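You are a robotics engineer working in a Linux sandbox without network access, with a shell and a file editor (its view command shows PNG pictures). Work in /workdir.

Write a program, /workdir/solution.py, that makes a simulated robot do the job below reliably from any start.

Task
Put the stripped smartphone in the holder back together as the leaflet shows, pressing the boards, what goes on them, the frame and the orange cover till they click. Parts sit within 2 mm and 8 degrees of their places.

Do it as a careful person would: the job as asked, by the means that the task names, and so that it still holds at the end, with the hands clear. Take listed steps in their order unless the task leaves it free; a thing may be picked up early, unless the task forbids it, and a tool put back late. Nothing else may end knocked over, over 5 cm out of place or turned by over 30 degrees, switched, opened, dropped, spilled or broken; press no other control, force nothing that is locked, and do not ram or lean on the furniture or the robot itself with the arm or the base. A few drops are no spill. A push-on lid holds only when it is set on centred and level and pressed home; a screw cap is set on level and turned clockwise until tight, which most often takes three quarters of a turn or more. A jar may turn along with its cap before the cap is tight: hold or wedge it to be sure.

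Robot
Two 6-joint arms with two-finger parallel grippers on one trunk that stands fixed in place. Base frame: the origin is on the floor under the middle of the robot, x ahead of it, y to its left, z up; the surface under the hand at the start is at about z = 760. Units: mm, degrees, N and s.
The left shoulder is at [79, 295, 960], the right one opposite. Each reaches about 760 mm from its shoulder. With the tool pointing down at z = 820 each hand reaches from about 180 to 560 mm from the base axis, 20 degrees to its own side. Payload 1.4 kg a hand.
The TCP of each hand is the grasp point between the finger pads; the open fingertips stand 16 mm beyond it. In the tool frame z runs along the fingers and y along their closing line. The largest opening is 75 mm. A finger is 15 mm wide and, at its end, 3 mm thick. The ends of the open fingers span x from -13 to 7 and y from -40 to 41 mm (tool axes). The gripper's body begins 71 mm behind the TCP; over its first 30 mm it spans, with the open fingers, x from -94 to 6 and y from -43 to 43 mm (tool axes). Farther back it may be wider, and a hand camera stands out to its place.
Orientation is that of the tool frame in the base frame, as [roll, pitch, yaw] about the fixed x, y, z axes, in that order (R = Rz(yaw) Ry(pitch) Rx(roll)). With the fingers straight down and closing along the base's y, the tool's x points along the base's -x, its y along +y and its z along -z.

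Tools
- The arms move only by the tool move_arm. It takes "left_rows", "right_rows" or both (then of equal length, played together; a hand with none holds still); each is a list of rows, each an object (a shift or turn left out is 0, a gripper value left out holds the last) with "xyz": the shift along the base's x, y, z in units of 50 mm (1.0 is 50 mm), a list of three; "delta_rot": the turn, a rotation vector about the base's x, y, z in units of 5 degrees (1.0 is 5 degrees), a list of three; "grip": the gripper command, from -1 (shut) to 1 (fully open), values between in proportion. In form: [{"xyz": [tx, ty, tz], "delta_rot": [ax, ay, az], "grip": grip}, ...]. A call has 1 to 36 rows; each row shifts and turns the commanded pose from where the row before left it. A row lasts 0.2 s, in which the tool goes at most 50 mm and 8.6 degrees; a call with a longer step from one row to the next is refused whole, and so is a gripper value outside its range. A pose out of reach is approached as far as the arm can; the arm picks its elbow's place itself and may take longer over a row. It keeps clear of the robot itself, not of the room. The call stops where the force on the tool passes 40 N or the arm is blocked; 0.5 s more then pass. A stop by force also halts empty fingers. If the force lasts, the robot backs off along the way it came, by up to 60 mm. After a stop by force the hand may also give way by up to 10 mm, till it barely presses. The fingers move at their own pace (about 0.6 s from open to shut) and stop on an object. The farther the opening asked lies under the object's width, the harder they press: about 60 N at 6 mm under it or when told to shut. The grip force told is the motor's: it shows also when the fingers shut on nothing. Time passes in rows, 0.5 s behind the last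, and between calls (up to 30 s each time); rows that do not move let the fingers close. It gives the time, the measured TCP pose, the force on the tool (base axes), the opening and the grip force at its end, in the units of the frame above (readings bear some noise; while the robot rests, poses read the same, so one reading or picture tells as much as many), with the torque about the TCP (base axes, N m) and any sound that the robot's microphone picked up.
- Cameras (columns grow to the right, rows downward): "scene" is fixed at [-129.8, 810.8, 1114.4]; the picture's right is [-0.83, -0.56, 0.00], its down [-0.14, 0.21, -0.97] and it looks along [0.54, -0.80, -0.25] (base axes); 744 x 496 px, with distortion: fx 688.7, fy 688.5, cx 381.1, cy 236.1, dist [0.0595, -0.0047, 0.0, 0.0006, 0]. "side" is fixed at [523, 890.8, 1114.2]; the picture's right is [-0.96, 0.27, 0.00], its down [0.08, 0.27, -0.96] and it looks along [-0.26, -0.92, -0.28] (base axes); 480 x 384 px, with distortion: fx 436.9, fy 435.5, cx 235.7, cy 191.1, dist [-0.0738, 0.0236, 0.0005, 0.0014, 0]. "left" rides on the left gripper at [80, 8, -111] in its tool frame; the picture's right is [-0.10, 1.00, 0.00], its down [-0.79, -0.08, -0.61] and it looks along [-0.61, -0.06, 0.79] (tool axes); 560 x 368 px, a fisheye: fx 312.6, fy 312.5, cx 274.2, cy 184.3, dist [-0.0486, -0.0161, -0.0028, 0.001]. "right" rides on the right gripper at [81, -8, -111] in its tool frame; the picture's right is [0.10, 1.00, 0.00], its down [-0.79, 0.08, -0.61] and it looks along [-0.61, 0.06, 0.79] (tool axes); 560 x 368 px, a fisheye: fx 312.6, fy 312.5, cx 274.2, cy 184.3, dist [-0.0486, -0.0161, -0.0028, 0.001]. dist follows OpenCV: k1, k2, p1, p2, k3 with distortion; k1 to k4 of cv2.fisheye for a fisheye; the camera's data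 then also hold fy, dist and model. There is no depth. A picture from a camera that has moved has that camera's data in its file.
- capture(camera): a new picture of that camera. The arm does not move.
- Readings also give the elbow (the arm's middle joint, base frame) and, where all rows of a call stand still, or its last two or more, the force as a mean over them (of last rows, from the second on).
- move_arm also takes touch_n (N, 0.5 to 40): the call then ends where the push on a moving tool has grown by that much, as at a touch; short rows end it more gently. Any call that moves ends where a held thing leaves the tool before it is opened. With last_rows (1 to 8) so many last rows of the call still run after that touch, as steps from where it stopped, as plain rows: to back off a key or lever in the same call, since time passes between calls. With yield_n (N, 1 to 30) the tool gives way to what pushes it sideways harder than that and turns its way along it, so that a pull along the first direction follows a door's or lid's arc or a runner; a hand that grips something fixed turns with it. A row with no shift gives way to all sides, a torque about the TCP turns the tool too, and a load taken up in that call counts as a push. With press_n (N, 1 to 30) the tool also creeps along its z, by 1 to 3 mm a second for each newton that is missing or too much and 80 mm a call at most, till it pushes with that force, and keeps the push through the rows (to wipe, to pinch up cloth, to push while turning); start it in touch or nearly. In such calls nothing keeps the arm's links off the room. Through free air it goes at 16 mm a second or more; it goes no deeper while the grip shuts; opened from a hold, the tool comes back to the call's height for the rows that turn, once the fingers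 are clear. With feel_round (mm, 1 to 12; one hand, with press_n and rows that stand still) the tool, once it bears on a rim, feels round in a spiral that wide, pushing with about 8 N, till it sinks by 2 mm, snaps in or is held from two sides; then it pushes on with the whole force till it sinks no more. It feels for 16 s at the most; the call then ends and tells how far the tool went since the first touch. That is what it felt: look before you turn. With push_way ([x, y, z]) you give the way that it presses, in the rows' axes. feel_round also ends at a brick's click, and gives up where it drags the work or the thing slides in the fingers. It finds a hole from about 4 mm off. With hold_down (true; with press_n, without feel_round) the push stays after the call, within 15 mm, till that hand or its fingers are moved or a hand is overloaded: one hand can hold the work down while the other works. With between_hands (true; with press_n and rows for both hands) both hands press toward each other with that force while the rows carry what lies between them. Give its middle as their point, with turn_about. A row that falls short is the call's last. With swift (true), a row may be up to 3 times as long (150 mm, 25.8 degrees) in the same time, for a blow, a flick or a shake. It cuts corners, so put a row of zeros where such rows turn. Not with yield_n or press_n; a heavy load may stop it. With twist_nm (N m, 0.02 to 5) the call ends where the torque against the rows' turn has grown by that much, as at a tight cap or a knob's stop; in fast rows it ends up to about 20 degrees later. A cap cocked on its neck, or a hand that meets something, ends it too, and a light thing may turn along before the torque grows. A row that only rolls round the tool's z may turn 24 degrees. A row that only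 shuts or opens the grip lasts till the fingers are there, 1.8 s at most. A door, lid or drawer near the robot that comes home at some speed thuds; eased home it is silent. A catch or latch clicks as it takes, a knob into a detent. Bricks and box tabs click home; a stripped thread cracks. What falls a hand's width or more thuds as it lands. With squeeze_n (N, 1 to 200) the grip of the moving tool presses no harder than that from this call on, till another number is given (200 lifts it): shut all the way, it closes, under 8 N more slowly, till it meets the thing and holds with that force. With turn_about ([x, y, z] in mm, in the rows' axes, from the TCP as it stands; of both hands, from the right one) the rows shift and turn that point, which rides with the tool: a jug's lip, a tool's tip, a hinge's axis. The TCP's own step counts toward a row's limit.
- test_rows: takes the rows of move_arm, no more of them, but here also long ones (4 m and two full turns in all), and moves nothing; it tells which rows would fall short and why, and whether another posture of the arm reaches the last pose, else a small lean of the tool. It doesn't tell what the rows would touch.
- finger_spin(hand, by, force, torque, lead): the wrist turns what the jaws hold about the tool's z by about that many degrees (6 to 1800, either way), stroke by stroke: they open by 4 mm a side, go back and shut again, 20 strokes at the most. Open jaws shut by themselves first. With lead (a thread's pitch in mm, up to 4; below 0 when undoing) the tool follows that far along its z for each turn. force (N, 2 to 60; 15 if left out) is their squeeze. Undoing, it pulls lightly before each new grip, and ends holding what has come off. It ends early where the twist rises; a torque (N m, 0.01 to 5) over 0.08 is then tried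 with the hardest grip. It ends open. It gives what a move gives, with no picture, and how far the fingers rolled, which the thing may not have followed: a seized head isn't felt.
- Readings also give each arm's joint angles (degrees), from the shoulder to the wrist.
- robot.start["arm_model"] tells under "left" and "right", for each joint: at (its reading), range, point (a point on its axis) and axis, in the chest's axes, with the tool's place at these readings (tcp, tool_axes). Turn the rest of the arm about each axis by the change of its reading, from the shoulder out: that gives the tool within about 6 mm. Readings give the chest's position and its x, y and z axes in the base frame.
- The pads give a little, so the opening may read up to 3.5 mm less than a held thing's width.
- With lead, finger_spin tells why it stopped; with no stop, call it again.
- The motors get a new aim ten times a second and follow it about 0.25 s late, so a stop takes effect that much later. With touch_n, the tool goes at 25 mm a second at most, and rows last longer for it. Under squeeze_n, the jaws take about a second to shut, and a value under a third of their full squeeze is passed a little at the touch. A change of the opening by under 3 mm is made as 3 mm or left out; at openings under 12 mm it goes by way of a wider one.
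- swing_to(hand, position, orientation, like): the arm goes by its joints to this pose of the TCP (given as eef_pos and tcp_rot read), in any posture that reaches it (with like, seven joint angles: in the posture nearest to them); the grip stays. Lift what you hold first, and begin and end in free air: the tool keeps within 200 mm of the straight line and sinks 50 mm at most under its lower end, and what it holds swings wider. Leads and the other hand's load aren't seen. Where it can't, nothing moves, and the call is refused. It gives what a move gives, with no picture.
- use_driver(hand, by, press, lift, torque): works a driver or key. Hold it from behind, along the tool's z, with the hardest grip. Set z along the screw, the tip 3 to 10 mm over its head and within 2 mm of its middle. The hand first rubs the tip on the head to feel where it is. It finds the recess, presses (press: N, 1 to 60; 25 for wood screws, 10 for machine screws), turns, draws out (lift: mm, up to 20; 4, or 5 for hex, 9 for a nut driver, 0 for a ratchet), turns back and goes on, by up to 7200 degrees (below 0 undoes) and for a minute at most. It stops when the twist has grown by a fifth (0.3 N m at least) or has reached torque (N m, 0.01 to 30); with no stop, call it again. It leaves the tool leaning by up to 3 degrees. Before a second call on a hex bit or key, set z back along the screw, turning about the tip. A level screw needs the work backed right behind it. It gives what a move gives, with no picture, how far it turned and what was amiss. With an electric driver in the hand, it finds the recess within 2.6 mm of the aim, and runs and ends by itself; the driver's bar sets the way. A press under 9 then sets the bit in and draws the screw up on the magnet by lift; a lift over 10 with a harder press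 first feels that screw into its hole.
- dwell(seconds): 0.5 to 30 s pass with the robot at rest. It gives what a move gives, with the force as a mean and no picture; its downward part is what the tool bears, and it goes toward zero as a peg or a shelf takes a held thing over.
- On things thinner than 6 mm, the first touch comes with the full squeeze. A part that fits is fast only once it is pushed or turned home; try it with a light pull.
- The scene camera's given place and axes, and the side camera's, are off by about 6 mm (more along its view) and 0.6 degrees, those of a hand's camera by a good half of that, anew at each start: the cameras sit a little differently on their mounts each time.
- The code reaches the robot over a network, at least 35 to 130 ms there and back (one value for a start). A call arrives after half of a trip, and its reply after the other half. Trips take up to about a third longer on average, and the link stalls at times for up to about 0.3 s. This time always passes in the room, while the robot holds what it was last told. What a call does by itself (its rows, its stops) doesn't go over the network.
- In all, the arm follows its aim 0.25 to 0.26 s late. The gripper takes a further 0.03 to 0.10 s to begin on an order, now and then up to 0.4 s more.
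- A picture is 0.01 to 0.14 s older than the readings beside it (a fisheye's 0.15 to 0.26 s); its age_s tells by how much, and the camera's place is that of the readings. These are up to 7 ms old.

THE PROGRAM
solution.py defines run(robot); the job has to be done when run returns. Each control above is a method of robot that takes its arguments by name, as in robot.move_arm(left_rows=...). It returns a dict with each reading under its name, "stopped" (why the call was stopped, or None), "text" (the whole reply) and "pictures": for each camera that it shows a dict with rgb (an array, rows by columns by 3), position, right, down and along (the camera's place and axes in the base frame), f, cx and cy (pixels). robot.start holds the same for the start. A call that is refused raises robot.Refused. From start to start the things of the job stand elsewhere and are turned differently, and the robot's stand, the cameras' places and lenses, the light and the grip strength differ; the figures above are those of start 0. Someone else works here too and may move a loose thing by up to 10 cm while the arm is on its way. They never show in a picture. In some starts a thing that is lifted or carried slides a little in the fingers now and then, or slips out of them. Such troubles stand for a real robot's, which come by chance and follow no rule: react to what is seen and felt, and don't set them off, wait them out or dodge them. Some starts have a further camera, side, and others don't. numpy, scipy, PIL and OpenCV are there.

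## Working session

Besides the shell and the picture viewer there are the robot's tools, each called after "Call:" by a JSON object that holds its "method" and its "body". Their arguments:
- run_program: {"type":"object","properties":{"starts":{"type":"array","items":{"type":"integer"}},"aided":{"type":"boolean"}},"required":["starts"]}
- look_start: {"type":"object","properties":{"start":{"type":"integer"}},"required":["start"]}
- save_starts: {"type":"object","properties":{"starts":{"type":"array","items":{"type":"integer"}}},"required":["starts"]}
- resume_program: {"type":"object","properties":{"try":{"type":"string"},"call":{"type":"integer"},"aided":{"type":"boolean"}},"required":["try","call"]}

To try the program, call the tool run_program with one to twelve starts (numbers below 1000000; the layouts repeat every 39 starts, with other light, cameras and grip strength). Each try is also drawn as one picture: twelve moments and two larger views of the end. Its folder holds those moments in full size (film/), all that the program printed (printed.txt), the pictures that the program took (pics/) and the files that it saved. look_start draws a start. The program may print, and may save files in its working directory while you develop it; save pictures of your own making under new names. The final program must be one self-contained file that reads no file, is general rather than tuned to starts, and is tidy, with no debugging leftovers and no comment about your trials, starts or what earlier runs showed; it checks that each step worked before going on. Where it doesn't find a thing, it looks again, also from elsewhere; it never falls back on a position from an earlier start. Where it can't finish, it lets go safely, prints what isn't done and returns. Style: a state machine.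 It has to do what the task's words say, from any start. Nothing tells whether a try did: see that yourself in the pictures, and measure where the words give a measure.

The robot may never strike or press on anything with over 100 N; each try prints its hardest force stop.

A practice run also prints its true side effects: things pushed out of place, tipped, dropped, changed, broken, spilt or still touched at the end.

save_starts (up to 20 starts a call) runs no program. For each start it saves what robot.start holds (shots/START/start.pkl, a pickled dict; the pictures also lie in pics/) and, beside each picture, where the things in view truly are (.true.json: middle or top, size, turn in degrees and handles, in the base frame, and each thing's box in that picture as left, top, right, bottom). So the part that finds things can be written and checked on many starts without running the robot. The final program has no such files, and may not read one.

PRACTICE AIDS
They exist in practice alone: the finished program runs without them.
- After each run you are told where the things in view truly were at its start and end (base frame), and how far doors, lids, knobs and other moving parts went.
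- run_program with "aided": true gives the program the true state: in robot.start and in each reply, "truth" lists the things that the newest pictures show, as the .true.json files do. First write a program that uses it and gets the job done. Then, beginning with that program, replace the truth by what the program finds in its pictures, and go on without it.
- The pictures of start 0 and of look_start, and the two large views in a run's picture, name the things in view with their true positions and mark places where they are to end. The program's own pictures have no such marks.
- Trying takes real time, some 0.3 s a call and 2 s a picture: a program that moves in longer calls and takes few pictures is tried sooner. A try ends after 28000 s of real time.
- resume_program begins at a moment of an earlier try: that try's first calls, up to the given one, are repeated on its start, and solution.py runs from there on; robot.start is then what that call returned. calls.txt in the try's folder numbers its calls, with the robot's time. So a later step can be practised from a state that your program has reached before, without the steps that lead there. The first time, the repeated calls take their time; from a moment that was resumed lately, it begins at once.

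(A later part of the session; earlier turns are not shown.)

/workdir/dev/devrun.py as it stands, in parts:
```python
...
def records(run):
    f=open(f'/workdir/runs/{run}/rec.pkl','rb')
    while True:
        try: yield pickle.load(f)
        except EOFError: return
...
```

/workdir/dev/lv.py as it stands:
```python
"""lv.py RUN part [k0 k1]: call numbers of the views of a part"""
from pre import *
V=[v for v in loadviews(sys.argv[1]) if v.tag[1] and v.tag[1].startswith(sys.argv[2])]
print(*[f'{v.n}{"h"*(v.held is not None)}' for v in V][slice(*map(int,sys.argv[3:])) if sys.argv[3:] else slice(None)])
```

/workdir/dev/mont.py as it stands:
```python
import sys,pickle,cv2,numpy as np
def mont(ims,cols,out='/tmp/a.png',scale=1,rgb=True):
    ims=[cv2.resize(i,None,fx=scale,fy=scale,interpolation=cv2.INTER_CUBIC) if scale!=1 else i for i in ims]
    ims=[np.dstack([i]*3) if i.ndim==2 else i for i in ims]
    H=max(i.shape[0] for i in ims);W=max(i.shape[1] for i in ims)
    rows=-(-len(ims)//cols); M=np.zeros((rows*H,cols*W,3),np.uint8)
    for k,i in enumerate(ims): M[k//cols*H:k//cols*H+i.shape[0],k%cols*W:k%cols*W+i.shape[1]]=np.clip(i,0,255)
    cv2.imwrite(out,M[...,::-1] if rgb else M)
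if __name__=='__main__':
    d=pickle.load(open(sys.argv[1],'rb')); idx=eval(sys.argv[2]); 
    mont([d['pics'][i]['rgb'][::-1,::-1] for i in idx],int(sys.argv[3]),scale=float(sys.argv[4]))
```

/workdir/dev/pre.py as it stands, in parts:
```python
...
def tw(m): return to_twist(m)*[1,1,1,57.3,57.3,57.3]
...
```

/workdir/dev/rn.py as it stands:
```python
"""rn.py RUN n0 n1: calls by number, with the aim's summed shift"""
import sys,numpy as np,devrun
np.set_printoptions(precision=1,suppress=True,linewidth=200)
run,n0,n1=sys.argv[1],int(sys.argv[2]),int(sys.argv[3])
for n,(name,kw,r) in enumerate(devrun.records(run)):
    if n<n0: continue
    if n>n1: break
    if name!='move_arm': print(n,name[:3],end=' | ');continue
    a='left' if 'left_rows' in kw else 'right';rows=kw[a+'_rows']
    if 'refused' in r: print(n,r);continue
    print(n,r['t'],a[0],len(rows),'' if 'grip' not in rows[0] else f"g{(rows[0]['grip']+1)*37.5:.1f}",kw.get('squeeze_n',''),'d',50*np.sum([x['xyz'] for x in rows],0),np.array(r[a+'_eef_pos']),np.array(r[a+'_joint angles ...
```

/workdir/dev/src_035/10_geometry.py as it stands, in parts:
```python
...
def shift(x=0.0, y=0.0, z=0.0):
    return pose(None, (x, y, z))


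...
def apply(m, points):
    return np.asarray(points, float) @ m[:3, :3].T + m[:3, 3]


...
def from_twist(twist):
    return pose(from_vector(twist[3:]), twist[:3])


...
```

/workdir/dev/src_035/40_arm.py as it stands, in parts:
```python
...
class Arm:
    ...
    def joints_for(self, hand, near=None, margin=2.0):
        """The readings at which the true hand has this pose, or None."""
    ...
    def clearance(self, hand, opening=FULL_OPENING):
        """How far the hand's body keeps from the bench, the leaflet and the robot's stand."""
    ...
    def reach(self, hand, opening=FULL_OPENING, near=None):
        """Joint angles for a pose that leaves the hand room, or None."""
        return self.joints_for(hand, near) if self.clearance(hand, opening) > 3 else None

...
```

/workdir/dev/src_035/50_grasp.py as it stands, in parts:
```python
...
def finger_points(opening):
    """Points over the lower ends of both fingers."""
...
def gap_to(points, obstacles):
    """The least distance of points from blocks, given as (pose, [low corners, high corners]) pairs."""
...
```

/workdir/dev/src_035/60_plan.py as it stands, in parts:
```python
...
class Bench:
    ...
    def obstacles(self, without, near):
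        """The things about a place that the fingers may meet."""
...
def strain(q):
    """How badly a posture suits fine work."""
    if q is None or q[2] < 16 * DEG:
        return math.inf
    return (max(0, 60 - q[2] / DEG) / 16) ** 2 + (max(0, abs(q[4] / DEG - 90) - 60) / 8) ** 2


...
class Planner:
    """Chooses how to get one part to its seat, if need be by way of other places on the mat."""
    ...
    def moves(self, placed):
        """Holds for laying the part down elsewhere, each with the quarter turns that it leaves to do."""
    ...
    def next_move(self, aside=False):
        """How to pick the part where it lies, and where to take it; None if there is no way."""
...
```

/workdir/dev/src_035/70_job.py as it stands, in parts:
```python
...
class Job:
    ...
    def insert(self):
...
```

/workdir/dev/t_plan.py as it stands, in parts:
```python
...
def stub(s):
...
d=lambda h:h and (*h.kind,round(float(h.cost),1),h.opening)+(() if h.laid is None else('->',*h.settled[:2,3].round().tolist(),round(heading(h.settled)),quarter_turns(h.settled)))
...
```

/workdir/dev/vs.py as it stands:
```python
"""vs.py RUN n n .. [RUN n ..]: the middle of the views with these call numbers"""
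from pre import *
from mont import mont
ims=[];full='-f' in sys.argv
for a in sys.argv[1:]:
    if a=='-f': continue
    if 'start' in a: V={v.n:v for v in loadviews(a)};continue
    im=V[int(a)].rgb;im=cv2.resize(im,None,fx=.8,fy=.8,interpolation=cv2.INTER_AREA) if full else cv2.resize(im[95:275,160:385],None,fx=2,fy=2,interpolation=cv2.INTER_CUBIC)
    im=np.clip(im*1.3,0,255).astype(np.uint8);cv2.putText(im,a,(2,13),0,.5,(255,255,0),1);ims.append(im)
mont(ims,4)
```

```bash
cd /workdir/dev; sed -n '1,/== PLAN earpiece/p' /workdir/runs/035_start248/log.txt | grep -v "fits\|bench share\|near share" | grep "selfie\|==\|TROUBLE\|not here" | cut -c1-150 | head -60; python lv.py 035_start248 selfie
```

```text
== CALIBRATE None t 0 cpu 1
== SURVEY None t 40.5 cpu 4
  found selfie camera 0.18 None [-192.4   166.46   -1.9   -13.87  -38.06   38.41]
== NEXT None t 40.5 cpu 36
== PLAN headphone module t 40.5 cpu 36
== PICK headphone module t 40.5 cpu 39
== INSERT headphone module t 92.1 cpu 40
== CHECK headphone module t 136.6 cpu 41
== NEXT headphone module t 143.8 cpu 42
== PLAN selfie camera t 143.8 cpu 42
== EXAMINE selfie camera t 143.8 cpu 42
  not here [-194.    166.46    0.02]
== NEXT selfie camera t 152.8 cpu 45
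== SURVEY selfie camera t 152.8 cpu 45
  found selfie camera -0.00 0.0 [ -7.33 -85.93   0.     0.     0.    49.95]
== NEXT selfie camera t 188.5 cpu 80
== PLAN selfie camera t 188.5 cpu 80
== EXAMINE selfie camera t 188.5 cpu 80
  examined selfie camera 0.44 -6.0 [-197.16  171.46   -1.    175.17   41.49    0.  ]
== EXAMINE selfie camera t 234.3 cpu 83
  examined selfie camera 0.28 None [-192.41  166.76   -1.9   -14.99  -37.67   41.63]
== PLAN selfie camera t 244.8 cpu 85
== EXAMINE selfie camera t 244.8 cpu 89
  examined selfie camera -0.12 None [-192.41  167.55   -2.07  -19.06  -35.37   54.42]
== PLAN selfie camera t 258.2 cpu 92
== EXAMINE selfie camera t 258.2 cpu 93
  examined selfie camera 0.32 None [-192.41  166.76   -1.9   -14.99  -37.67   41.63]
== PLAN selfie camera t 269.4 cpu 94
== EXAMINE selfie camera t 269.4 cpu 94
  examined selfie camera -0.04 None [-192.41  167.97   -1.9   -16.09  -37.37   44.69]
== PLAN selfie camera t 278.6 cpu 96
== EXAMINE selfie camera t 278.6 cpu 97
  examined selfie camera 0.28 None [-192.41  166.76   -1.9   -14.99  -37.67   41.63]
== PLAN selfie camera t 288.2 cpu 99
== EXAMINE selfie camera t 288.2 cpu 100
  examined selfie camera -0.01 None [-192.4   167.97   -1.9   -17.29  -37.13   47.89]
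== PLAN selfie camera t 298.6 cpu 102
SKIP selfie camera
== NEXT selfie camera t 303.0 cpu 102
== PLAN earpiece t 303.0 cpu 102
82 84 86 111 111 111 111 111 111 111 111 111 111 111 111 113 115 118 120 122 124 126 128 130 132 134 136 138 140 142 144 146 148 150 152 154
```

```bash
cd /workdir/dev; grep "found vib" /workdir/runs/035_start258/log.txt | head -1;  sed -n '/== PLAN vibration/,/SKIP/p' /workdir/runs/035_start258/log.txt | grep -v "fits\|bench share" | grep -v "found [^v]" | cut -c1-150 | head -120; python lv.py 035_start258 vibr
```

```text
  found vibration motor 0.08 0.0 [-177.78  295.48    4.92   69.29  -69.29  -69.29]
== PLAN vibration motor t 549.9 cpu 101
== EXAMINE vibration motor t 549.9 cpu 101
  not here [-180.33  295.48    4.92]
== NEXT vibration motor t 563.4 cpu 103
== SURVEY vibration motor t 563.4 cpu 103
  found vibration motor 0.45 0.0 [ 45.9  136.49   0.     0.     0.   -10.05]
== NEXT vibration motor t 600.0 cpu 130
== PLAN vibration motor t 600.0 cpu 130
== EXAMINE vibration motor t 600.0 cpu 130
  examined vibration motor 0.48 0.0 [ 44.85 135.67   0.     0.     0.    13.4 ]
== PLAN vibration motor t 645.8 cpu 131
  hold ('left', 0, -90, 2) 2.9 (0, 0) False
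== PICK vibration motor t 645.8 cpu 140
  spot [] []
  near share 0.32 like 0.28 [-1.34 -0.23  0.   -0.    0.    0.  ]
  near share 0.35 like 0.27 [ 0.89 -0.71  0.   -0.   -0.    0.  ]
  at grasp 3 [ 0.94 -1.84 -0.09  0.04  0.1   0.14] [11.01 41.75 92.78 25.67 98.48 20.52]
  missed -9.85 24.6 None
== RECOVER vibration motor t 673.3 cpu 141
== EXAMINE vibration motor t 675.1 cpu 141
  examined vibration motor 0.01 0.0 [ 38.45 133.25   0.     0.     0.   -10.05]
== PLAN vibration motor t 687.9 cpu 143
  hold ('left', 0, -90, 4) 14.6 (0, 0) False
== PICK vibration motor t 687.9 cpu 147
  spot [] []
  near share 0.43 like 0.48 [ 1.75 -1.27  0.   -0.   -0.   -0.  ]
  near share 0.33 like 0.03 [-1.05  2.02 -0.    0.   -0.    0.  ]
  off the grasp 7 [ 3.26 -0.76  0.76]
  near share 0.21 like 0.04 [ 0.62  2.71 -0.   -0.   -0.   -0.  ]
  near share 0.22 like 0.03 [ 0.41  1.92 -0.    0.    0.    0.  ]
  off the grasp 10 [4.52 0.27 1.4 ]
  near share 0.28 like 0.02 [ 0.37  0.73 -0.    0.   -0.    0.  ]
  near share 0.35 like 0.03 [ 2.18  0.26 -0.    0.    0.    0.  ]
  off the grasp 10 [ 3.28 -2.63  2.77]
  at grasp 10 [-4.4  -2.09  0.09 -0.27 -0.76 -0.18] [ 10.02  29.11 122.41 -11.48  90.73  -1.87]
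  missed 1.25 37.5 None
  lift short 18.29 22.0
== NEXT vibration motor t 753.0 cpu 152
== SURVEY vibration motor t 753.0 cpu 152
  found vibration motor 0.21 0.0 [ 38.85 141.67   0.     0.     0.     3.35]
== NEXT vibration motor t 785.7 cpu 174
== PLAN vibration motor t 785.7 cpu 174
== EXAMINE vibration motor t 785.7 cpu 174
  examined vibration motor 0.61 0.0 [ 38.16 140.85   0.     0.     0.    10.05]
== PLAN vibration motor t 828.0 cpu 176
  hold ('left', 0, 90, 0) -4.9 (0, 0) False
== PICK vibration motor t 828.0 cpu 176
  spot 0.66 [ 0.14  0.81 -0.   -0.    0.   24.  ]
== PLAN vibration motor t 837.9 cpu 176
  hold ('left', 0, 90, 0) -4.9 (0, 0) False
== PICK vibration motor t 837.9 cpu 176
  spot 0.45 [-1.52  1.75  0.   -0.   -0.    7.98]
  near share 0.96 like 0.45 [ 1.17 -1.92  0.    0.   -0.   -0.  ]
  near share 0.96 like 0.45 [-0.24 -2.27  0.    0.   -0.   -0.  ]
  off the grasp 10 [ 2.08 -2.98  3.01]
  near share 0.93 like 0.33 [ 0.92 -0.64  0.    0.   -0.    0.  ]
  near share 0.95 like 0.40 [ 0.06 -0.77 -0.   -0.    0.    0.  ]
  off the grasp 10 [ 2.03 -1.02  1.97]
  near share 0.94 like 0.39 [ 1.15 -0.53 -0.    0.   -0.   -0.  ]
  near share 0.95 like 0.39 [ 0.37 -1.33 -0.   -0.    0.    0.  ]
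  off the grasp 10 [ 2.08 -1.48  1.28]
  at grasp 10 [-1.97  1.89 -1.28  0.58  0.3  -0.02] [ 14.25  51.19  75.54  52.63  90.5  -66.18]
  missed -9.85 0.1 stopped in row 2 (left hand): the force on the tool passed its limit at 40 N (the readings are from after the stop); the commanded 
== RECOVER vibration motor t 911.0 cpu 177
== EXAMINE vibration motor t 912.9 cpu 178
  examined vibration motor 0.53 0.0 [ 38.   141.67   0.     0.     0.    -3.35]
== PLAN vibration motor t 924.3 cpu 179
  hold ('left', 0, 90, 0) -3.4 (0, 0) False
== PICK vibration motor t 924.3 cpu 179
  spot 0.78 [-0.05  0.82  0.   -0.    0.   -1.34]
  near share 0.93 like 0.46 [ 0.    0.01 -0.    0.    0.    0.  ]
  near share 0.95 like 0.48 [ 0.01 -0.08 -0.   -0.    0.   -0.  ]
  off the grasp 10 [1.61 0.93 4.16]
  near share 0.94 like 0.48 [ 0.03  0.1   0.   -0.    0.   -0.  ]
  near share 0.93 like 0.49 [-0.03 -0.07 -0.    0.    0.   -0.  ]
  off the grasp 10 [1.65 0.8  4.03]
  near share 0.93 like 0.49 [ 0.01 -0.04 -0.    0.    0.   -0.  ]
  near share 0.92 like 0.50 [ 0.07 -0.04  0.    0.   -0.   -0.  ]
  off the grasp 10 [1.64 0.83 3.99]
  at grasp 10 [-0.96 -1.81 -3.99 -0.87  0.01  0.16] [ 3.77 48.27 81.27 50.56 90.49 86.23]
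  missed -9.85 25.9 None
== RECOVER vibration motor t 983.9 cpu 180
  lift short 14.23 15
  lift short 13.34 15
== EXAMINE vibration motor t 989.3 cpu 180
  examined vibration motor 0.54 0.0 [ 38.49 141.18   0.     0.     0.    -6.7 ]
== PLAN vibration motor t 1006.3 cpu 181
  hold ('left', 0, -90, 0) -3.3 (0, 0) False
== PICK vibration motor t 1006.3 cpu 181
  spot 0.37 [-0.56 -0.89 -0.   -0.    0.   28.02]
  near share 0.92 like 0.34 [ 0.3   0.19  0.   -0.    0.    0.  ]
  near share 0.93 like 0.38 [ 0.07 -0.14  0.   -0.    0.    0.  ]
  off the grasp 10 [-1.15 -1.6   4.36]
  near share 0.92 like 0.38 [-0.06 -0.06  0.   -0.    0.    0.  ]
  near share 0.96 like 0.39 [ 0.03 -0.16  0.   -0.    0.   -0.  ]
  off the grasp 10 [-0.99 -1.71  3.8 ]
  near share 0.94 like 0.37 [ 0.03 -0.12  0.   -0.    0.   -0.  ]
  near share 0.94 like 0.38 [-0.12  0.02 -0.   -0.   -0.    0.  ]
  off the grasp 10 [-1.63 -2.06  3.47]
  at grasp 10 [-1.34 -1.67 -3.46  2.13  0.06 -0.29] [ 13.5   54.25  70.06  56.12  89.85 -57.12]
  missed -8.05 0.2 stopped in row 1 (left hand): the force on the tool passed its limit at 40 N (the readings are from after the stop); the commanded 
SKIP vibration motor
301 303 305 330 330 330 330 330 330 330 330 330 330 330 330 333 335 337 339 342 346 351 353 355 357 361 369 374 385 387 398 427 427 427 427 427 427 427 427 427 427 427 427 430 432 434 437 439 449 460 466 477 482 493 498 500 502 504 507 518 522 533 539 550 559 561 563 565 567 578 581 592 598 609
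```

```bash
cd /workdir/dev; python vs.py -f 035_start258 333 335 337 339 342 346 430 437 439 449 504 507 035_start248 120 122 124 126 128 130 132 134
```

```text
(no output)
```

View /tmp/a.png

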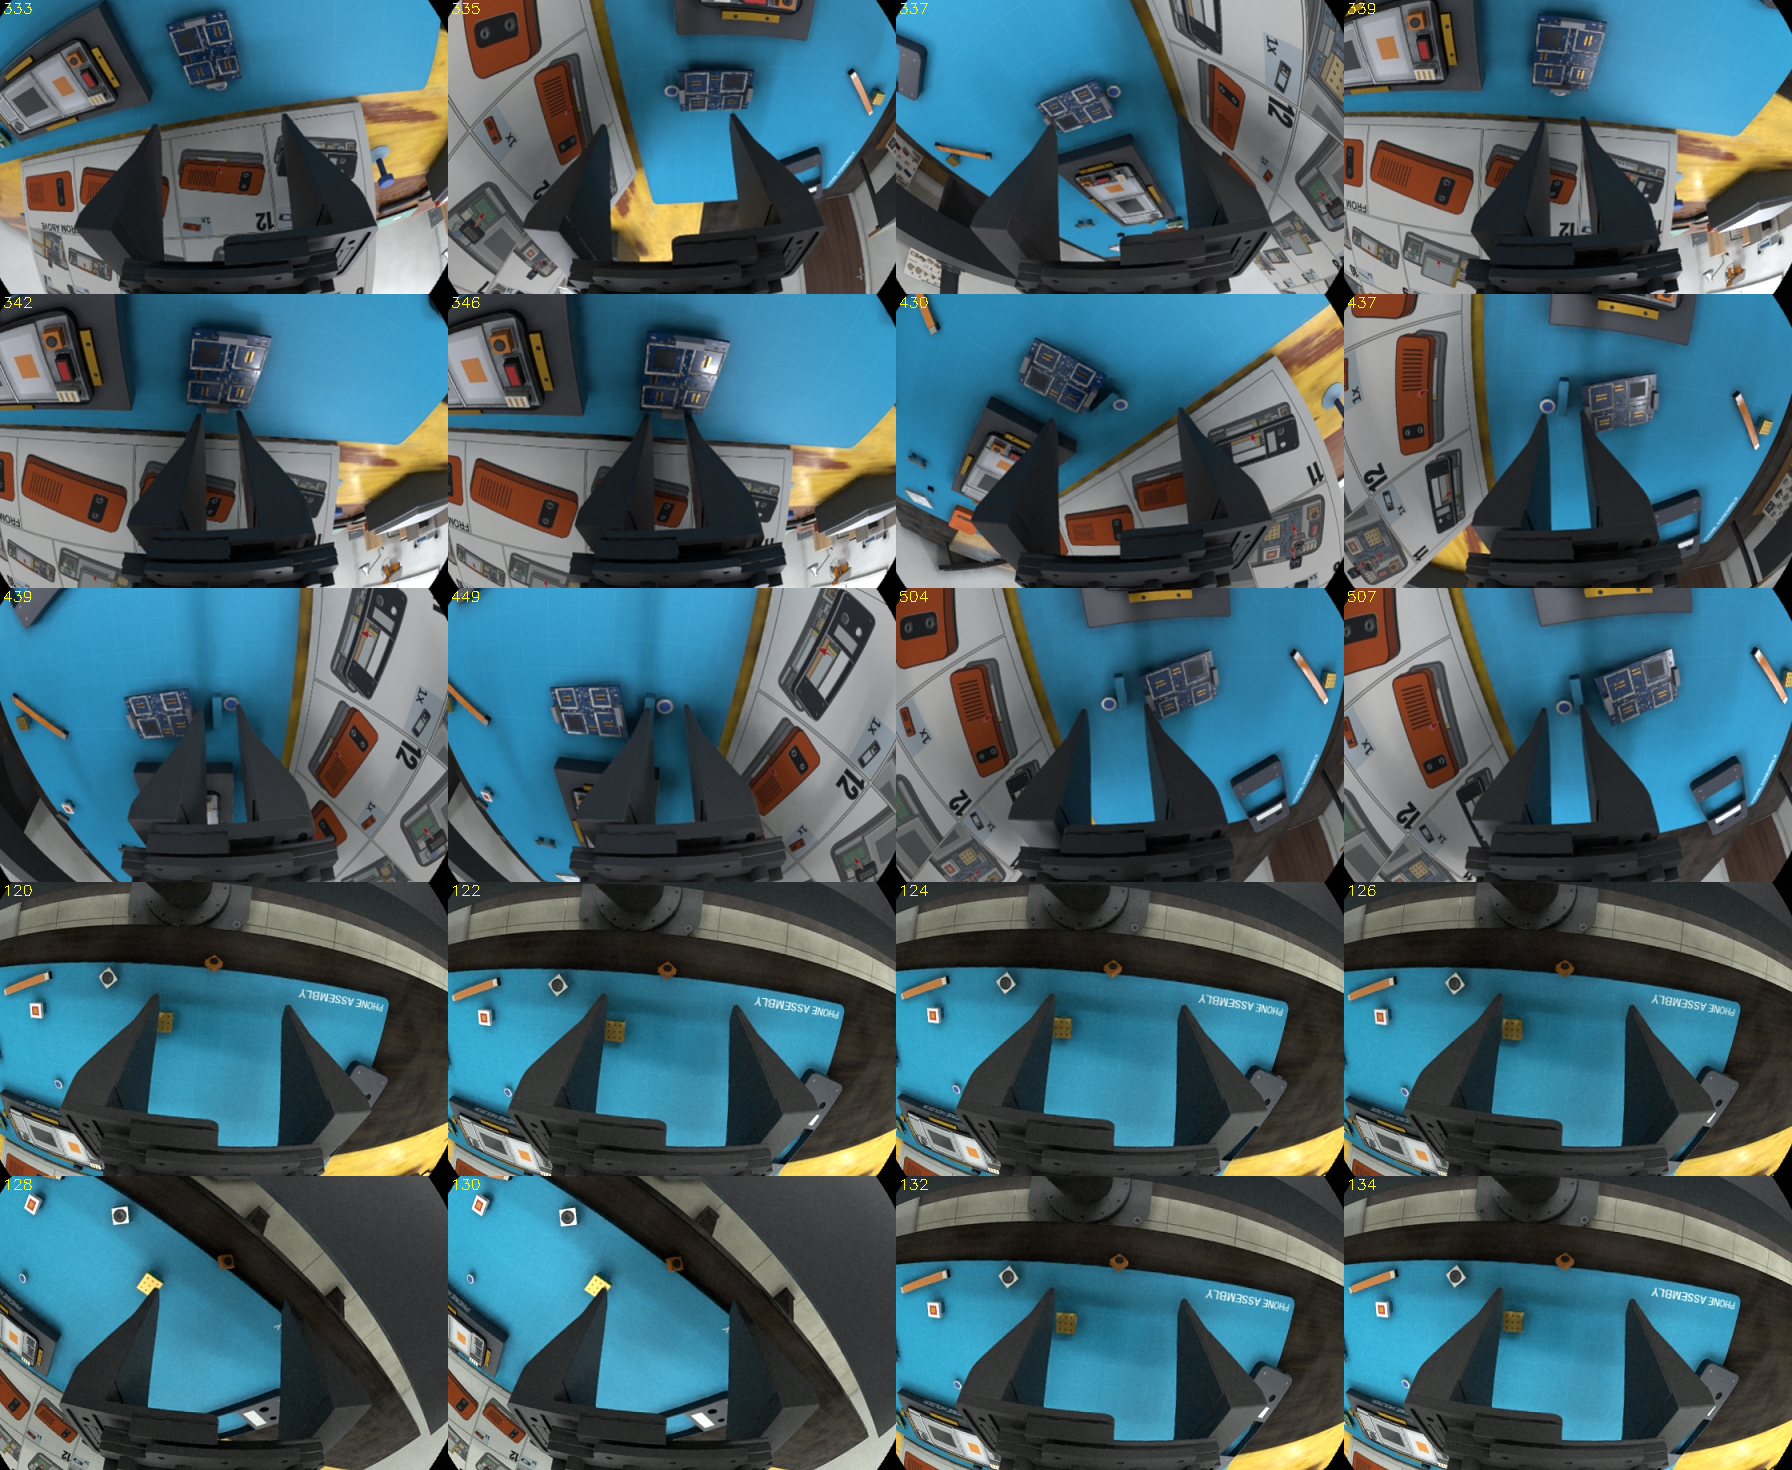

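```bash
cd /workdir/dev; cat t_why.py; cat > /tmp/t2.py <<'E'
import sys; sys.path.insert(0,'/workdir/dev')
from t_plan import *
arms,b=stub(14);p=b.parts[1]
print(tw(b.poses[p]),b.poses[p][2,:3])
for t in ([-192.41,166.76,-1.9,-14.99,-37.67,41.63],[-192.41,167.97,-1.9,-17.29,-37.13,47.89],[-192.4,166.46,-1.9,-13.87,-38.06,38.41]):
    q=from_twist(np.array(t)*[1,1,1,DEG,DEG,DEG]);b.poses[p]=q;pl=Planner(b,arms,p)
    print(q[2,:3],apply(q,p.middle),len(pl.moves(q)),d(pl.next_move()))
    c=Counter()
    for h,left in pl.moves(q):
        hand=q@h.grasp.hand
        if h.arm.clearance(hand,19)<=3: c['clear']+=1
        elif strain(h.arm.joints_for(hand))==math.inf: c['reach']+=1
        elif h.arm.reach(shift(z=HOVER)@hand,19) is None: c['hover']+=1
        else: c['gap']+=1;print(h.kind,gap_to(apply(hand,finger_points(9.1)),b.obstacles(p,q[:3,3])),gap_to(apply(hand,finger_points(13.1)),b.obstacles(p,q[:3,3])))
    print(c)
E
python /tmp/t2.py; grep -h "selfie" /workdir/runs/033_start209/log.txt /workdir/runs/029_start170/log.txt| head -40 | cut -c1-140
```

```text
from t_plan import *
for a in sys.argv[1:]:
    s,n=a.split(':');s=int(s);arms,b=stub(s);p=[p for p in b.parts if p.name.startswith(n)][0];pl=Planner(b,arms,p);P0=b.poses[p]
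    t=[t for k,t in truth(s).items() if k.endswith(p.name)][0];print(s,p.name,t);print(P0[:3,2].round(2))
    things=b.obstacles(p,P0[:3,3])
    out=[]
    for k in range(4):
        h=pl.next_move();out.append(d(h))
        if not h or h.laid is None: break
        b.note(p,h.settled)
    print(*out)
    if h: continue
    b.note(p,P0)
    for h,left in pl.moves(P0):
        hand=P0@h.grasp.hand;w=h.grasp.grip.width
        q=h.arm.joints_for(hand)
        if q is None: continue
        print(h.kind,round(h.grasp.lean),left,'cost %.1f'%h.cost,'clear %.0f'%h.arm.clearance(hand,w+10),'strain %.1f'%strain(q),'hover',h.arm.reach(shift(z=HOVER)@hand,w+10,q) is not None,'gap',[round(float(gap_to(apply(hand,finger_points(w+k)),things)),1) for k in (10,4)],'tool z',hand[:3,2].round(2))
[-192.39  167.     -1.92  -50.13  -15.81  137.48] [-0.53 -0.37  0.77]
[ 0.46 -0.44  0.77] [-194.    166.76    0.03] 144 None
Counter({'clear': 144})
[ 0.41 -0.49  0.77] [-194.01  167.97    0.02] 138 ('left', 0, -90, -5, 4.3, np.float64(16.1), '->', -110.0, 60.0, 150, 0)
('left', 0, -90, -5) 0.0583674266681129 0.38428000971222964
('right', 0, -90, -5) 0.0583674266681129 0.38428000971222964
('left', 0, -90, -5) 0.1687543117522523 0.2579949195643856
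('right', 0, -90, -5) 0.1687543117522523 0.2579949195643856
('left', 0, -90, -5) -0.6179206645306436 -0.3197441185826335
('right', 0, -90, -5) -0.6179206645306436 -0.3197441185826335
Counter({'clear': 132, 'gap': 6})
[ 0.49 -0.41  0.77] [-194.    166.46    0.02] 138 ('left', 1, 0, -5, 4.3, np.float64(16.1), '->', -110.0, 60.0, 60, 0)
('left', 1, 0, -5) 0.05828409490120556 0.38445215314369285
('left', 1, 0, -5) 0.16901852890248392 0.2583998497549871
('left', 1, 0, -5) -0.6176659866056582 -0.3273400760086247
Counter({'clear': 132, 'gap': 3, 'reach': 3})
  found selfie camera 0.27 None [-192.4   166.94   -1.9   -13.87  -38.06   38.41]
== PLAN selfie camera t 129.9 cpu 31
== EXAMINE selfie camera t 129.9 cpu 31
  examined selfie camera 0.07 None [-192.4   166.94   -1.91  -18.55  -36.96   51.07]
== PLAN selfie camera t 137.8 cpu 33
== EXAMINE selfie camera t 137.8 cpu 35
  examined selfie camera 0.14 None [-192.41  166.61   -1.9   -14.99  -37.67   41.63]
== PLAN selfie camera t 148.6 cpu 37
== PICK selfie camera t 148.6 cpu 39
== LAY_DOWN selfie camera t 172.6 cpu 39
== NEXT selfie camera t 190.8 cpu 39
== PLAN selfie camera t 190.8 cpu 39
== EXAMINE selfie camera t 190.8 cpu 39
  examined selfie camera 0.50 0.0 [-134.44   60.52    4.55   32.45  108.33  108.33]
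== PLAN selfie camera t 201.1 cpu 40
== PICK selfie camera t 201.1 cpu 46
== LAY_DOWN selfie camera t 220.6 cpu 47
== NEXT selfie camera t 238.1 cpu 47
== PLAN selfie camera t 238.1 cpu 47
== EXAMINE selfie camera t 238.1 cpu 47
  examined selfie camera 0.79 0.0 [-131.24   62.94    0.      0.      0.     56.65]
== PLAN selfie camera t 250.0 cpu 48
== PICK selfie camera t 250.0 cpu 48
== INSERT selfie camera t 271.8 cpu 49
== CHECK selfie camera t 300.5 cpu 49
  sight selfie camera score 1.09 [0.94 0.16 0.08 0.   0.01 0.6 ]
== NEXT selfie camera t 307.5 cpu 50
  sight selfie camera score 1.11 [-0.79 -0.16  0.04  0.   -0.01  0.81]
END t 2707.0 cpu 193.73 setbacks {'selfie camera': 1, 'battery': 8, 'link strip': 8, 'connector clip': 8, 'loudspeaker': 7, 'shield can': 2}
  found selfie camera 0.16 None [-192.13  166.45   -2.04  -14.39  -36.17   41.77]
== PLAN selfie camera t 147.0 cpu 48
== EXAMINE selfie camera t 147.0 cpu 48
  examined selfie camera -0.03 None [-192.4   166.94   -1.9   -13.87  -38.06   38.41]
== PLAN selfie camera t 157.2 cpu 51
== EXAMINE selfie camera t 157.2 cpu 55
  examined selfie camera -0.06 None [-192.4   167.37   -1.9   -17.29  -37.13   47.89]
== PLAN selfie camera t 170.6 cpu 57
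== EXAMINE selfie camera t 170.6 cpu 58
  examined selfie camera -0.06 None [-192.1   166.91   -1.9   -16.09  -37.37   44.69]
== PLAN selfie camera t 181.3 cpu 60
```

```bash
cd /workdir/dev; python lv.py 035_start267 link; python - <<'E'
import sys; sys.path.insert(0,'/workdir/dev')
import devrun
for n,(name,kw,r) in enumerate(devrun.records('035_start267')):
    if r.get('heard') and ('pop' in str(r['heard']) or n>1000) or (r.get('stopped') and n>1000): print(n,r['t'],r.get('heard'),(r.get('stopped') or '')[:80])
E
```

```text
1049 1051 1053 1055 1058 1061 1072 1073 1084 1085 1096 1105 1107 1109 1112 1115 1119 1121 1132 1136 1139 1141h 1144h 1146h 1161h 1167 1169 1171 1192 1192 1192 1192 1192 1192 1192 1192 1192 1192
874 1313.2 pop 
1289 1924.6 None stopped in row 9 (left hand): the arm was blocked; the commanded pose is now the
1290 1926.8 None stopped in row 9 (left hand): the arm was blocked (hand on something outside); t
1478 2276.6 None stopped in row 7 (left hand): the arm was blocked (hand on something outside); t
1668 2516.7 snap 
```

```bash
cd /workdir/dev; python vs.py 035_start267 1055 1072 1096 1136 1141 1144 1146 1161 1167 1169 1171 1107; python rn.py 035_start267 1144 1166 | cut -c1-200; grep -n "==" /workdir/runs/035_start267/log.txt | awk '$0 ~ /t 1[23]/' | cut -c1-80
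```

```text
1144 cap | 1145 1722.6 l 3   d [-0.7  2.6 -7.7] [612.3  74.7 815.2] [ 16.9  67.   42.4  48.   57.  -74.4] F [ 2.4 -0.3  0.5] w 6.0 20.9  
1146 cap | 1147 1724.1 l 3   d [ 0.5  2.8 -2.8] [613.   75.2 814.9] [ 16.6  67.   42.8  47.4  56.3 -74.4] F [ 0.  -0.2  0.3] w 6.0 20.5  
1148 1725.3 l 3   d [-0.1  1.9 -2. ] [613.1  75.9 814.8] [ 16.5  67.   42.9  47.4  55.9 -74.4] F [-5.9  1.5  0.1] w 6.0 20.5  
1149 1726.5 l 3   d [-0.2  1.5 -2. ] [613.5  76.8 814.4] [ 16.4  66.8  43.2  47.1  55.9 -74.4] F [ 1.5 -0.1  1.1] w 6.0 20.4  
1150 1727.7 l 3   d [-0.6  0.9 -1.7] [613.6  76.7 814.3] [ 16.4  66.7  43.6  46.7  55.9 -74.4] F [ 0.8 -1.2  1.6] w 6.0 20.8  
1151 1728.9 l 3   d [-0.6  1.  -1.6] [613.7  76.7 814.2] [ 16.3  66.5  44.2  46.2  55.7 -74.5] F [ 6.1 -2.   3.6] w 6.0 20.5  
1152 1730.1 l 3   d [-0.7  1.  -1.6] [613.1  76.8 813.9] [ 16.4  66.7  43.6  46.9  55.9 -74.5] F [-6.3  0.8  0.8] w 6.0 20.9  
1153 1731.3 l 3   d [-0.3  0.9 -1.4] [613.7  77.2 813.9] [ 16.3  67.2  42.7  47.5  55.9 -74.5] F [-0.5  1.3  3.7] w 6.0 20.1  
1154 1732.5 l 3   d [-0.7  0.6 -1.3] [613.7  77.3 813.8] [ 16.4  67.6  41.7  48.3  56.  -74.5] F [-3.4  0.8  1.8] w 6.0 20.4  
1155 1733.7 l 3   d [-0.6  0.5 -1.3] [613.7  77.3 813.9] [ 16.3  67.   43.   47.3  56.  -74.6] F [ 4.2 -1.1  3.2] w 6.0 20.6  
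1156 1734.8 l 3   d [-0.7  0.5 -1.4] [613.7  77.4 813.8] [ 16.3  67.   43.   47.2  55.9 -74.6] F [-0.2 -0.1  2.7] w 6.0 20.3  
1157 1736.7 l 6   d [ 0.1 -0.1 -9. ] [614.   77.5 813.1] [ 16.3  66.6  44.1  46.2  55.7 -74.6] F [ 0.8 -0.3  5.7] w 6.0 20.3  
1158 1737.6 l 2   d [ 0.  -0.  -1.9] [614.   77.5 813. ] [ 16.3  66.6  44.1  46.2  55.7 -74.6] F [-2.7 -0.3  4.6] w 6.0 20.2  
1159 1738.6 l 2   d [ 0.  -0.  -1.9] [614.1  77.5 813. ] [ 16.3  66.6  44.2  46.1  55.7 -74.6] F [ 1.6 -1.7  6.6] w 6.0 20.5  
1160 1739.6 l 2   d [ 0.  -0.  -1.9] [614.2  77.5 812.8] [ 16.3  66.6  44.2  46.1  55.7 -74.6] F [ 1.8 -0.1  6.4] w 6.0 20.7  
1161 cap | 1162 1741.3 l 5   d [ 0.4  0.2 12. ] [614.2  78.  812.2] [ 16.2  66.5  44.7  45.6  55.7 -74.8] F [ 2.2 -1.1  4.2] w 6.0 21.0  
1163 1743.0 l 3   d [-2.6 -0.7 -0.2] [617.2  77.8 815.2] [ 16.3  65.8  45.5  44.4  56.3 -74.9] F [-5.   0.4  2.4] w 0.0 55.4  
1164 1744.9 l 6   d [-0.   0.1 15. ] [608.5  83.5 818.5] [ 16.4  65.9  43.3  49.5  57.7 -74.8] F [ 1.1 -0.4  0.3] w 0.0 55.2  
1165 1746.7 l 6   d [-0.   0.1 11.4] [606.   85.2 825.1] [ 16.4  65.2  43.   51.1  58.  -74.8] F [-1.6  0.6  0.6] w 0.0 55.8  
1166 1750.4 l 15 g75.0  d [-5.1 -6.4  0.4] [599.7  81.9 819. ] [22.2 61.5 50.5 38.4 90.  -3. ] F [-2.2 -0.1 -0.4] w 74.8 0.0  
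40:== RECOVER headphone module t 136.3 cpu 44
41:== EXAMINE headphone module t 138.6 cpu 44
429:== CHECK wide camera t 1316.6 cpu 126
432:== PRESS wide camera t 1322.0 cpu 127
434:== CHECK wide camera t 1335.9 cpu 127
435:== NEXT wide camera t 1335.9 cpu 127
436:== PLAN main camera t 1335.9 cpu 127
437:== EXAMINE main camera t 1335.9 cpu 127
439:== PLAN main camera t 1346.2 cpu 128
441:== PICK main camera t 1346.2 cpu 129
448:== INSERT main camera t 1362.7 cpu 130
```

View /tmp/a.png

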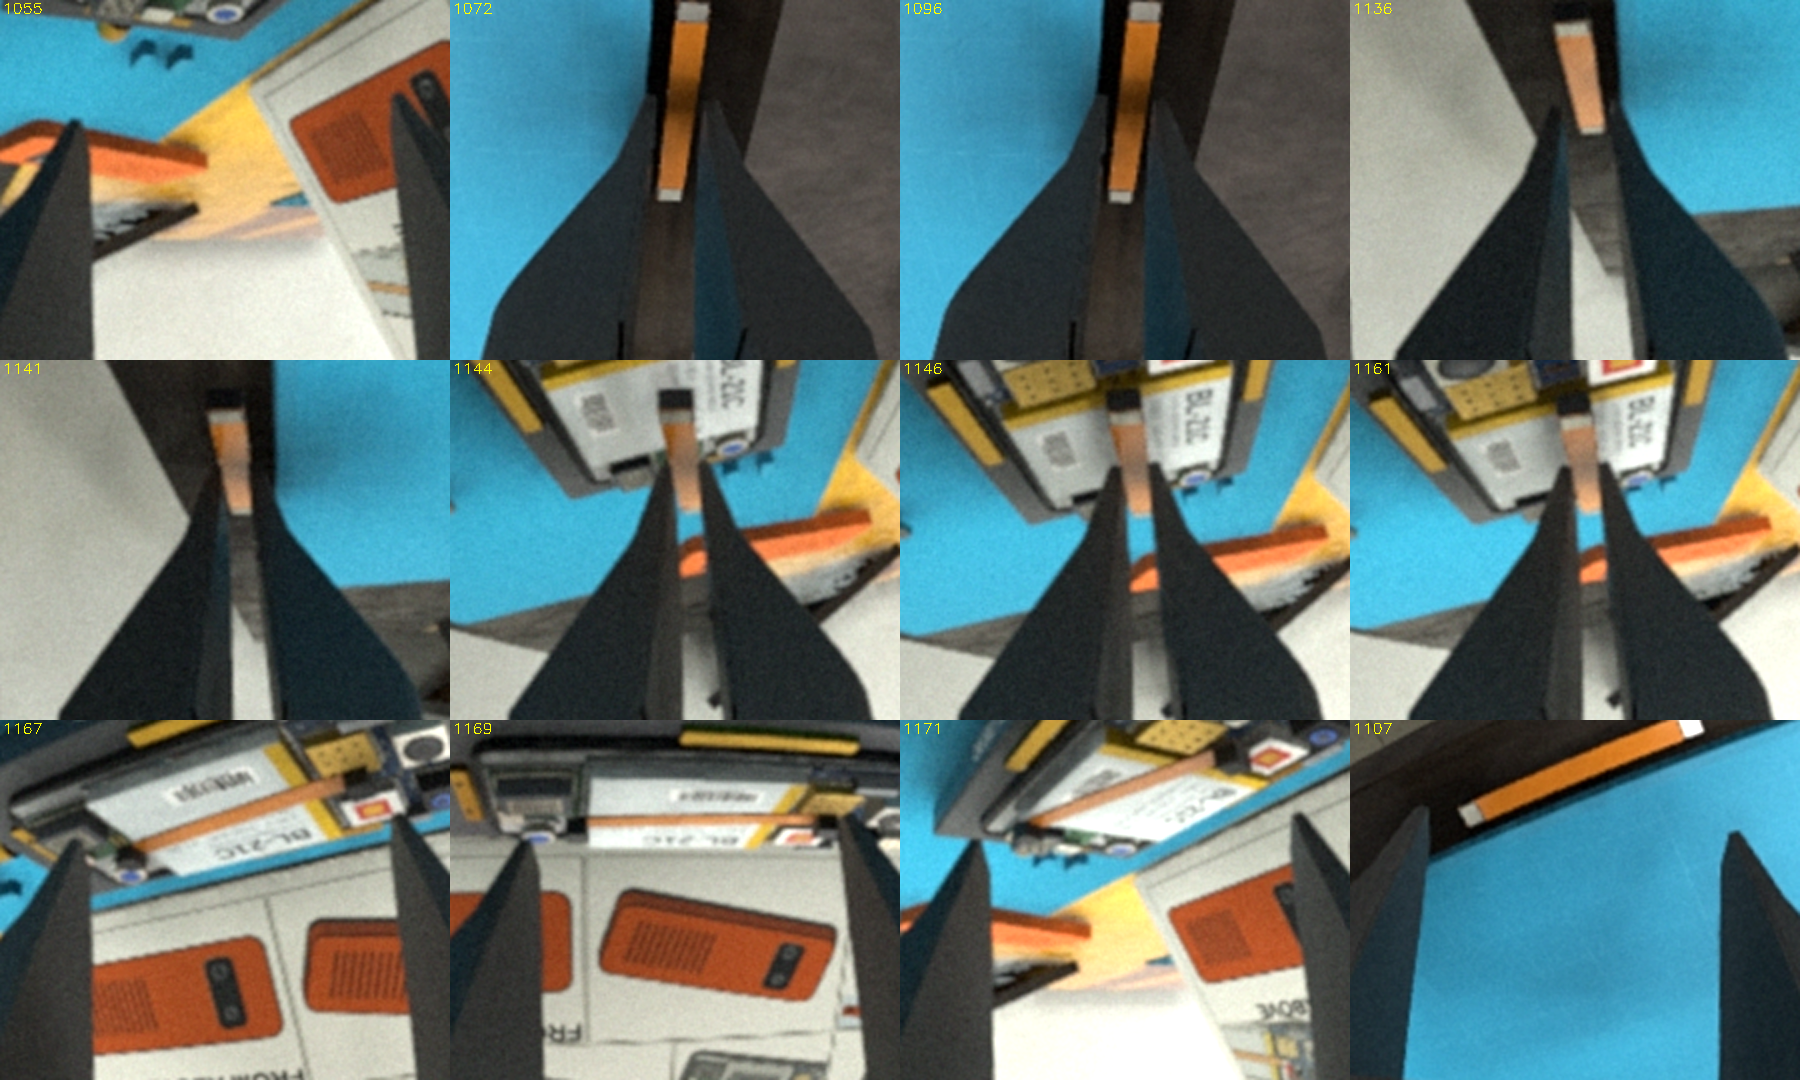

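```bash
cd /workdir/dev; cat pl; ./pl '035_start25[01]' vibration 110 | grep -v "near share\|fits\|bench" | head -110
```

```text
#!/bin/bash
# pl 'glob' firstword : one line a run for a part
for d in /workdir/runs/$1; do [ -f $d/log.txt ] && awk -v n=$(basename $d) -v p=$2 '/^== /{on=($3==p && $2!="AUDIT")} on&&/hold|shut|missed|landed|cornered|level|sight|pressed|rubbed|opened|TROUBLE|^== (PRESS|RUB|EXAMINE|LAY|SURVEY)/{s=$0; gsub(/ +/," ",s); sub(/ t [0-9.]+ cpu.*/,"",s); if(s~/^==/){split(s,w," ");s=" ="w[2]}; sub(/landed [0-9]+ \[[^]]*\] ->/,"L",s); sub(/pressed \[[^]]*\]/,"P",s); if(s~/ P /)sub(/ \[.*/,"",s); sub(/sight [a-z ]* score/,"S",s); if(s~/opened/){sub(/opened.*snap.: /,"O ",s);sub(/, .pop.: /,"-",s);sub(/}/,"",s)}; if(s~/hold/)sub(/\) .*/,")",s); o=o s} END{if(o)print n, o}' $d/log.txt; done | sed "s/\[ /[/g; s/'//g; s/ \]/]/g" | cut -c1-${3:-600}
035_start250  hold (right, 1, 0, 3) shut -1.35 out 1.07 3.0 shut -1.15 out 3.42 3.0 L [1.23 0.88 0.68] yaw 0.5
035_start251  hold (left, 0, -90, 0) shut -1.35 out 2.82 3.0 L [-1.14 0.42 -0.02] yaw 0.4 cornered [-1. 1.] [0
```

```bash
cd /workdir/dev; (./pl '035_start234' sim 100; ./pl '035_start252' sim 100;  ./pl '035_start252' mid 100) | grep -v "near share\|fits\|bench\|held share" | head -150
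```

```text
035_start234  hold (left, 1, 0, 0) shut -1.2 out 2.59 2.1 L [-0.05 0.49 2.53] yaw -0.5 L [0.35 -0.84
035_start252  hold (left, 1, 0, 4) shut -1.0 out 1.1 2.1 L [-0.15 0.28 1.2] yaw -0.2 cornered [-1. -
035_start252  hold (left, 0, -90, 4) shut -0.9 out 1.61 4.0 shut -1.0 out 2.54 4.0 shut -1.0 out 3.4
```

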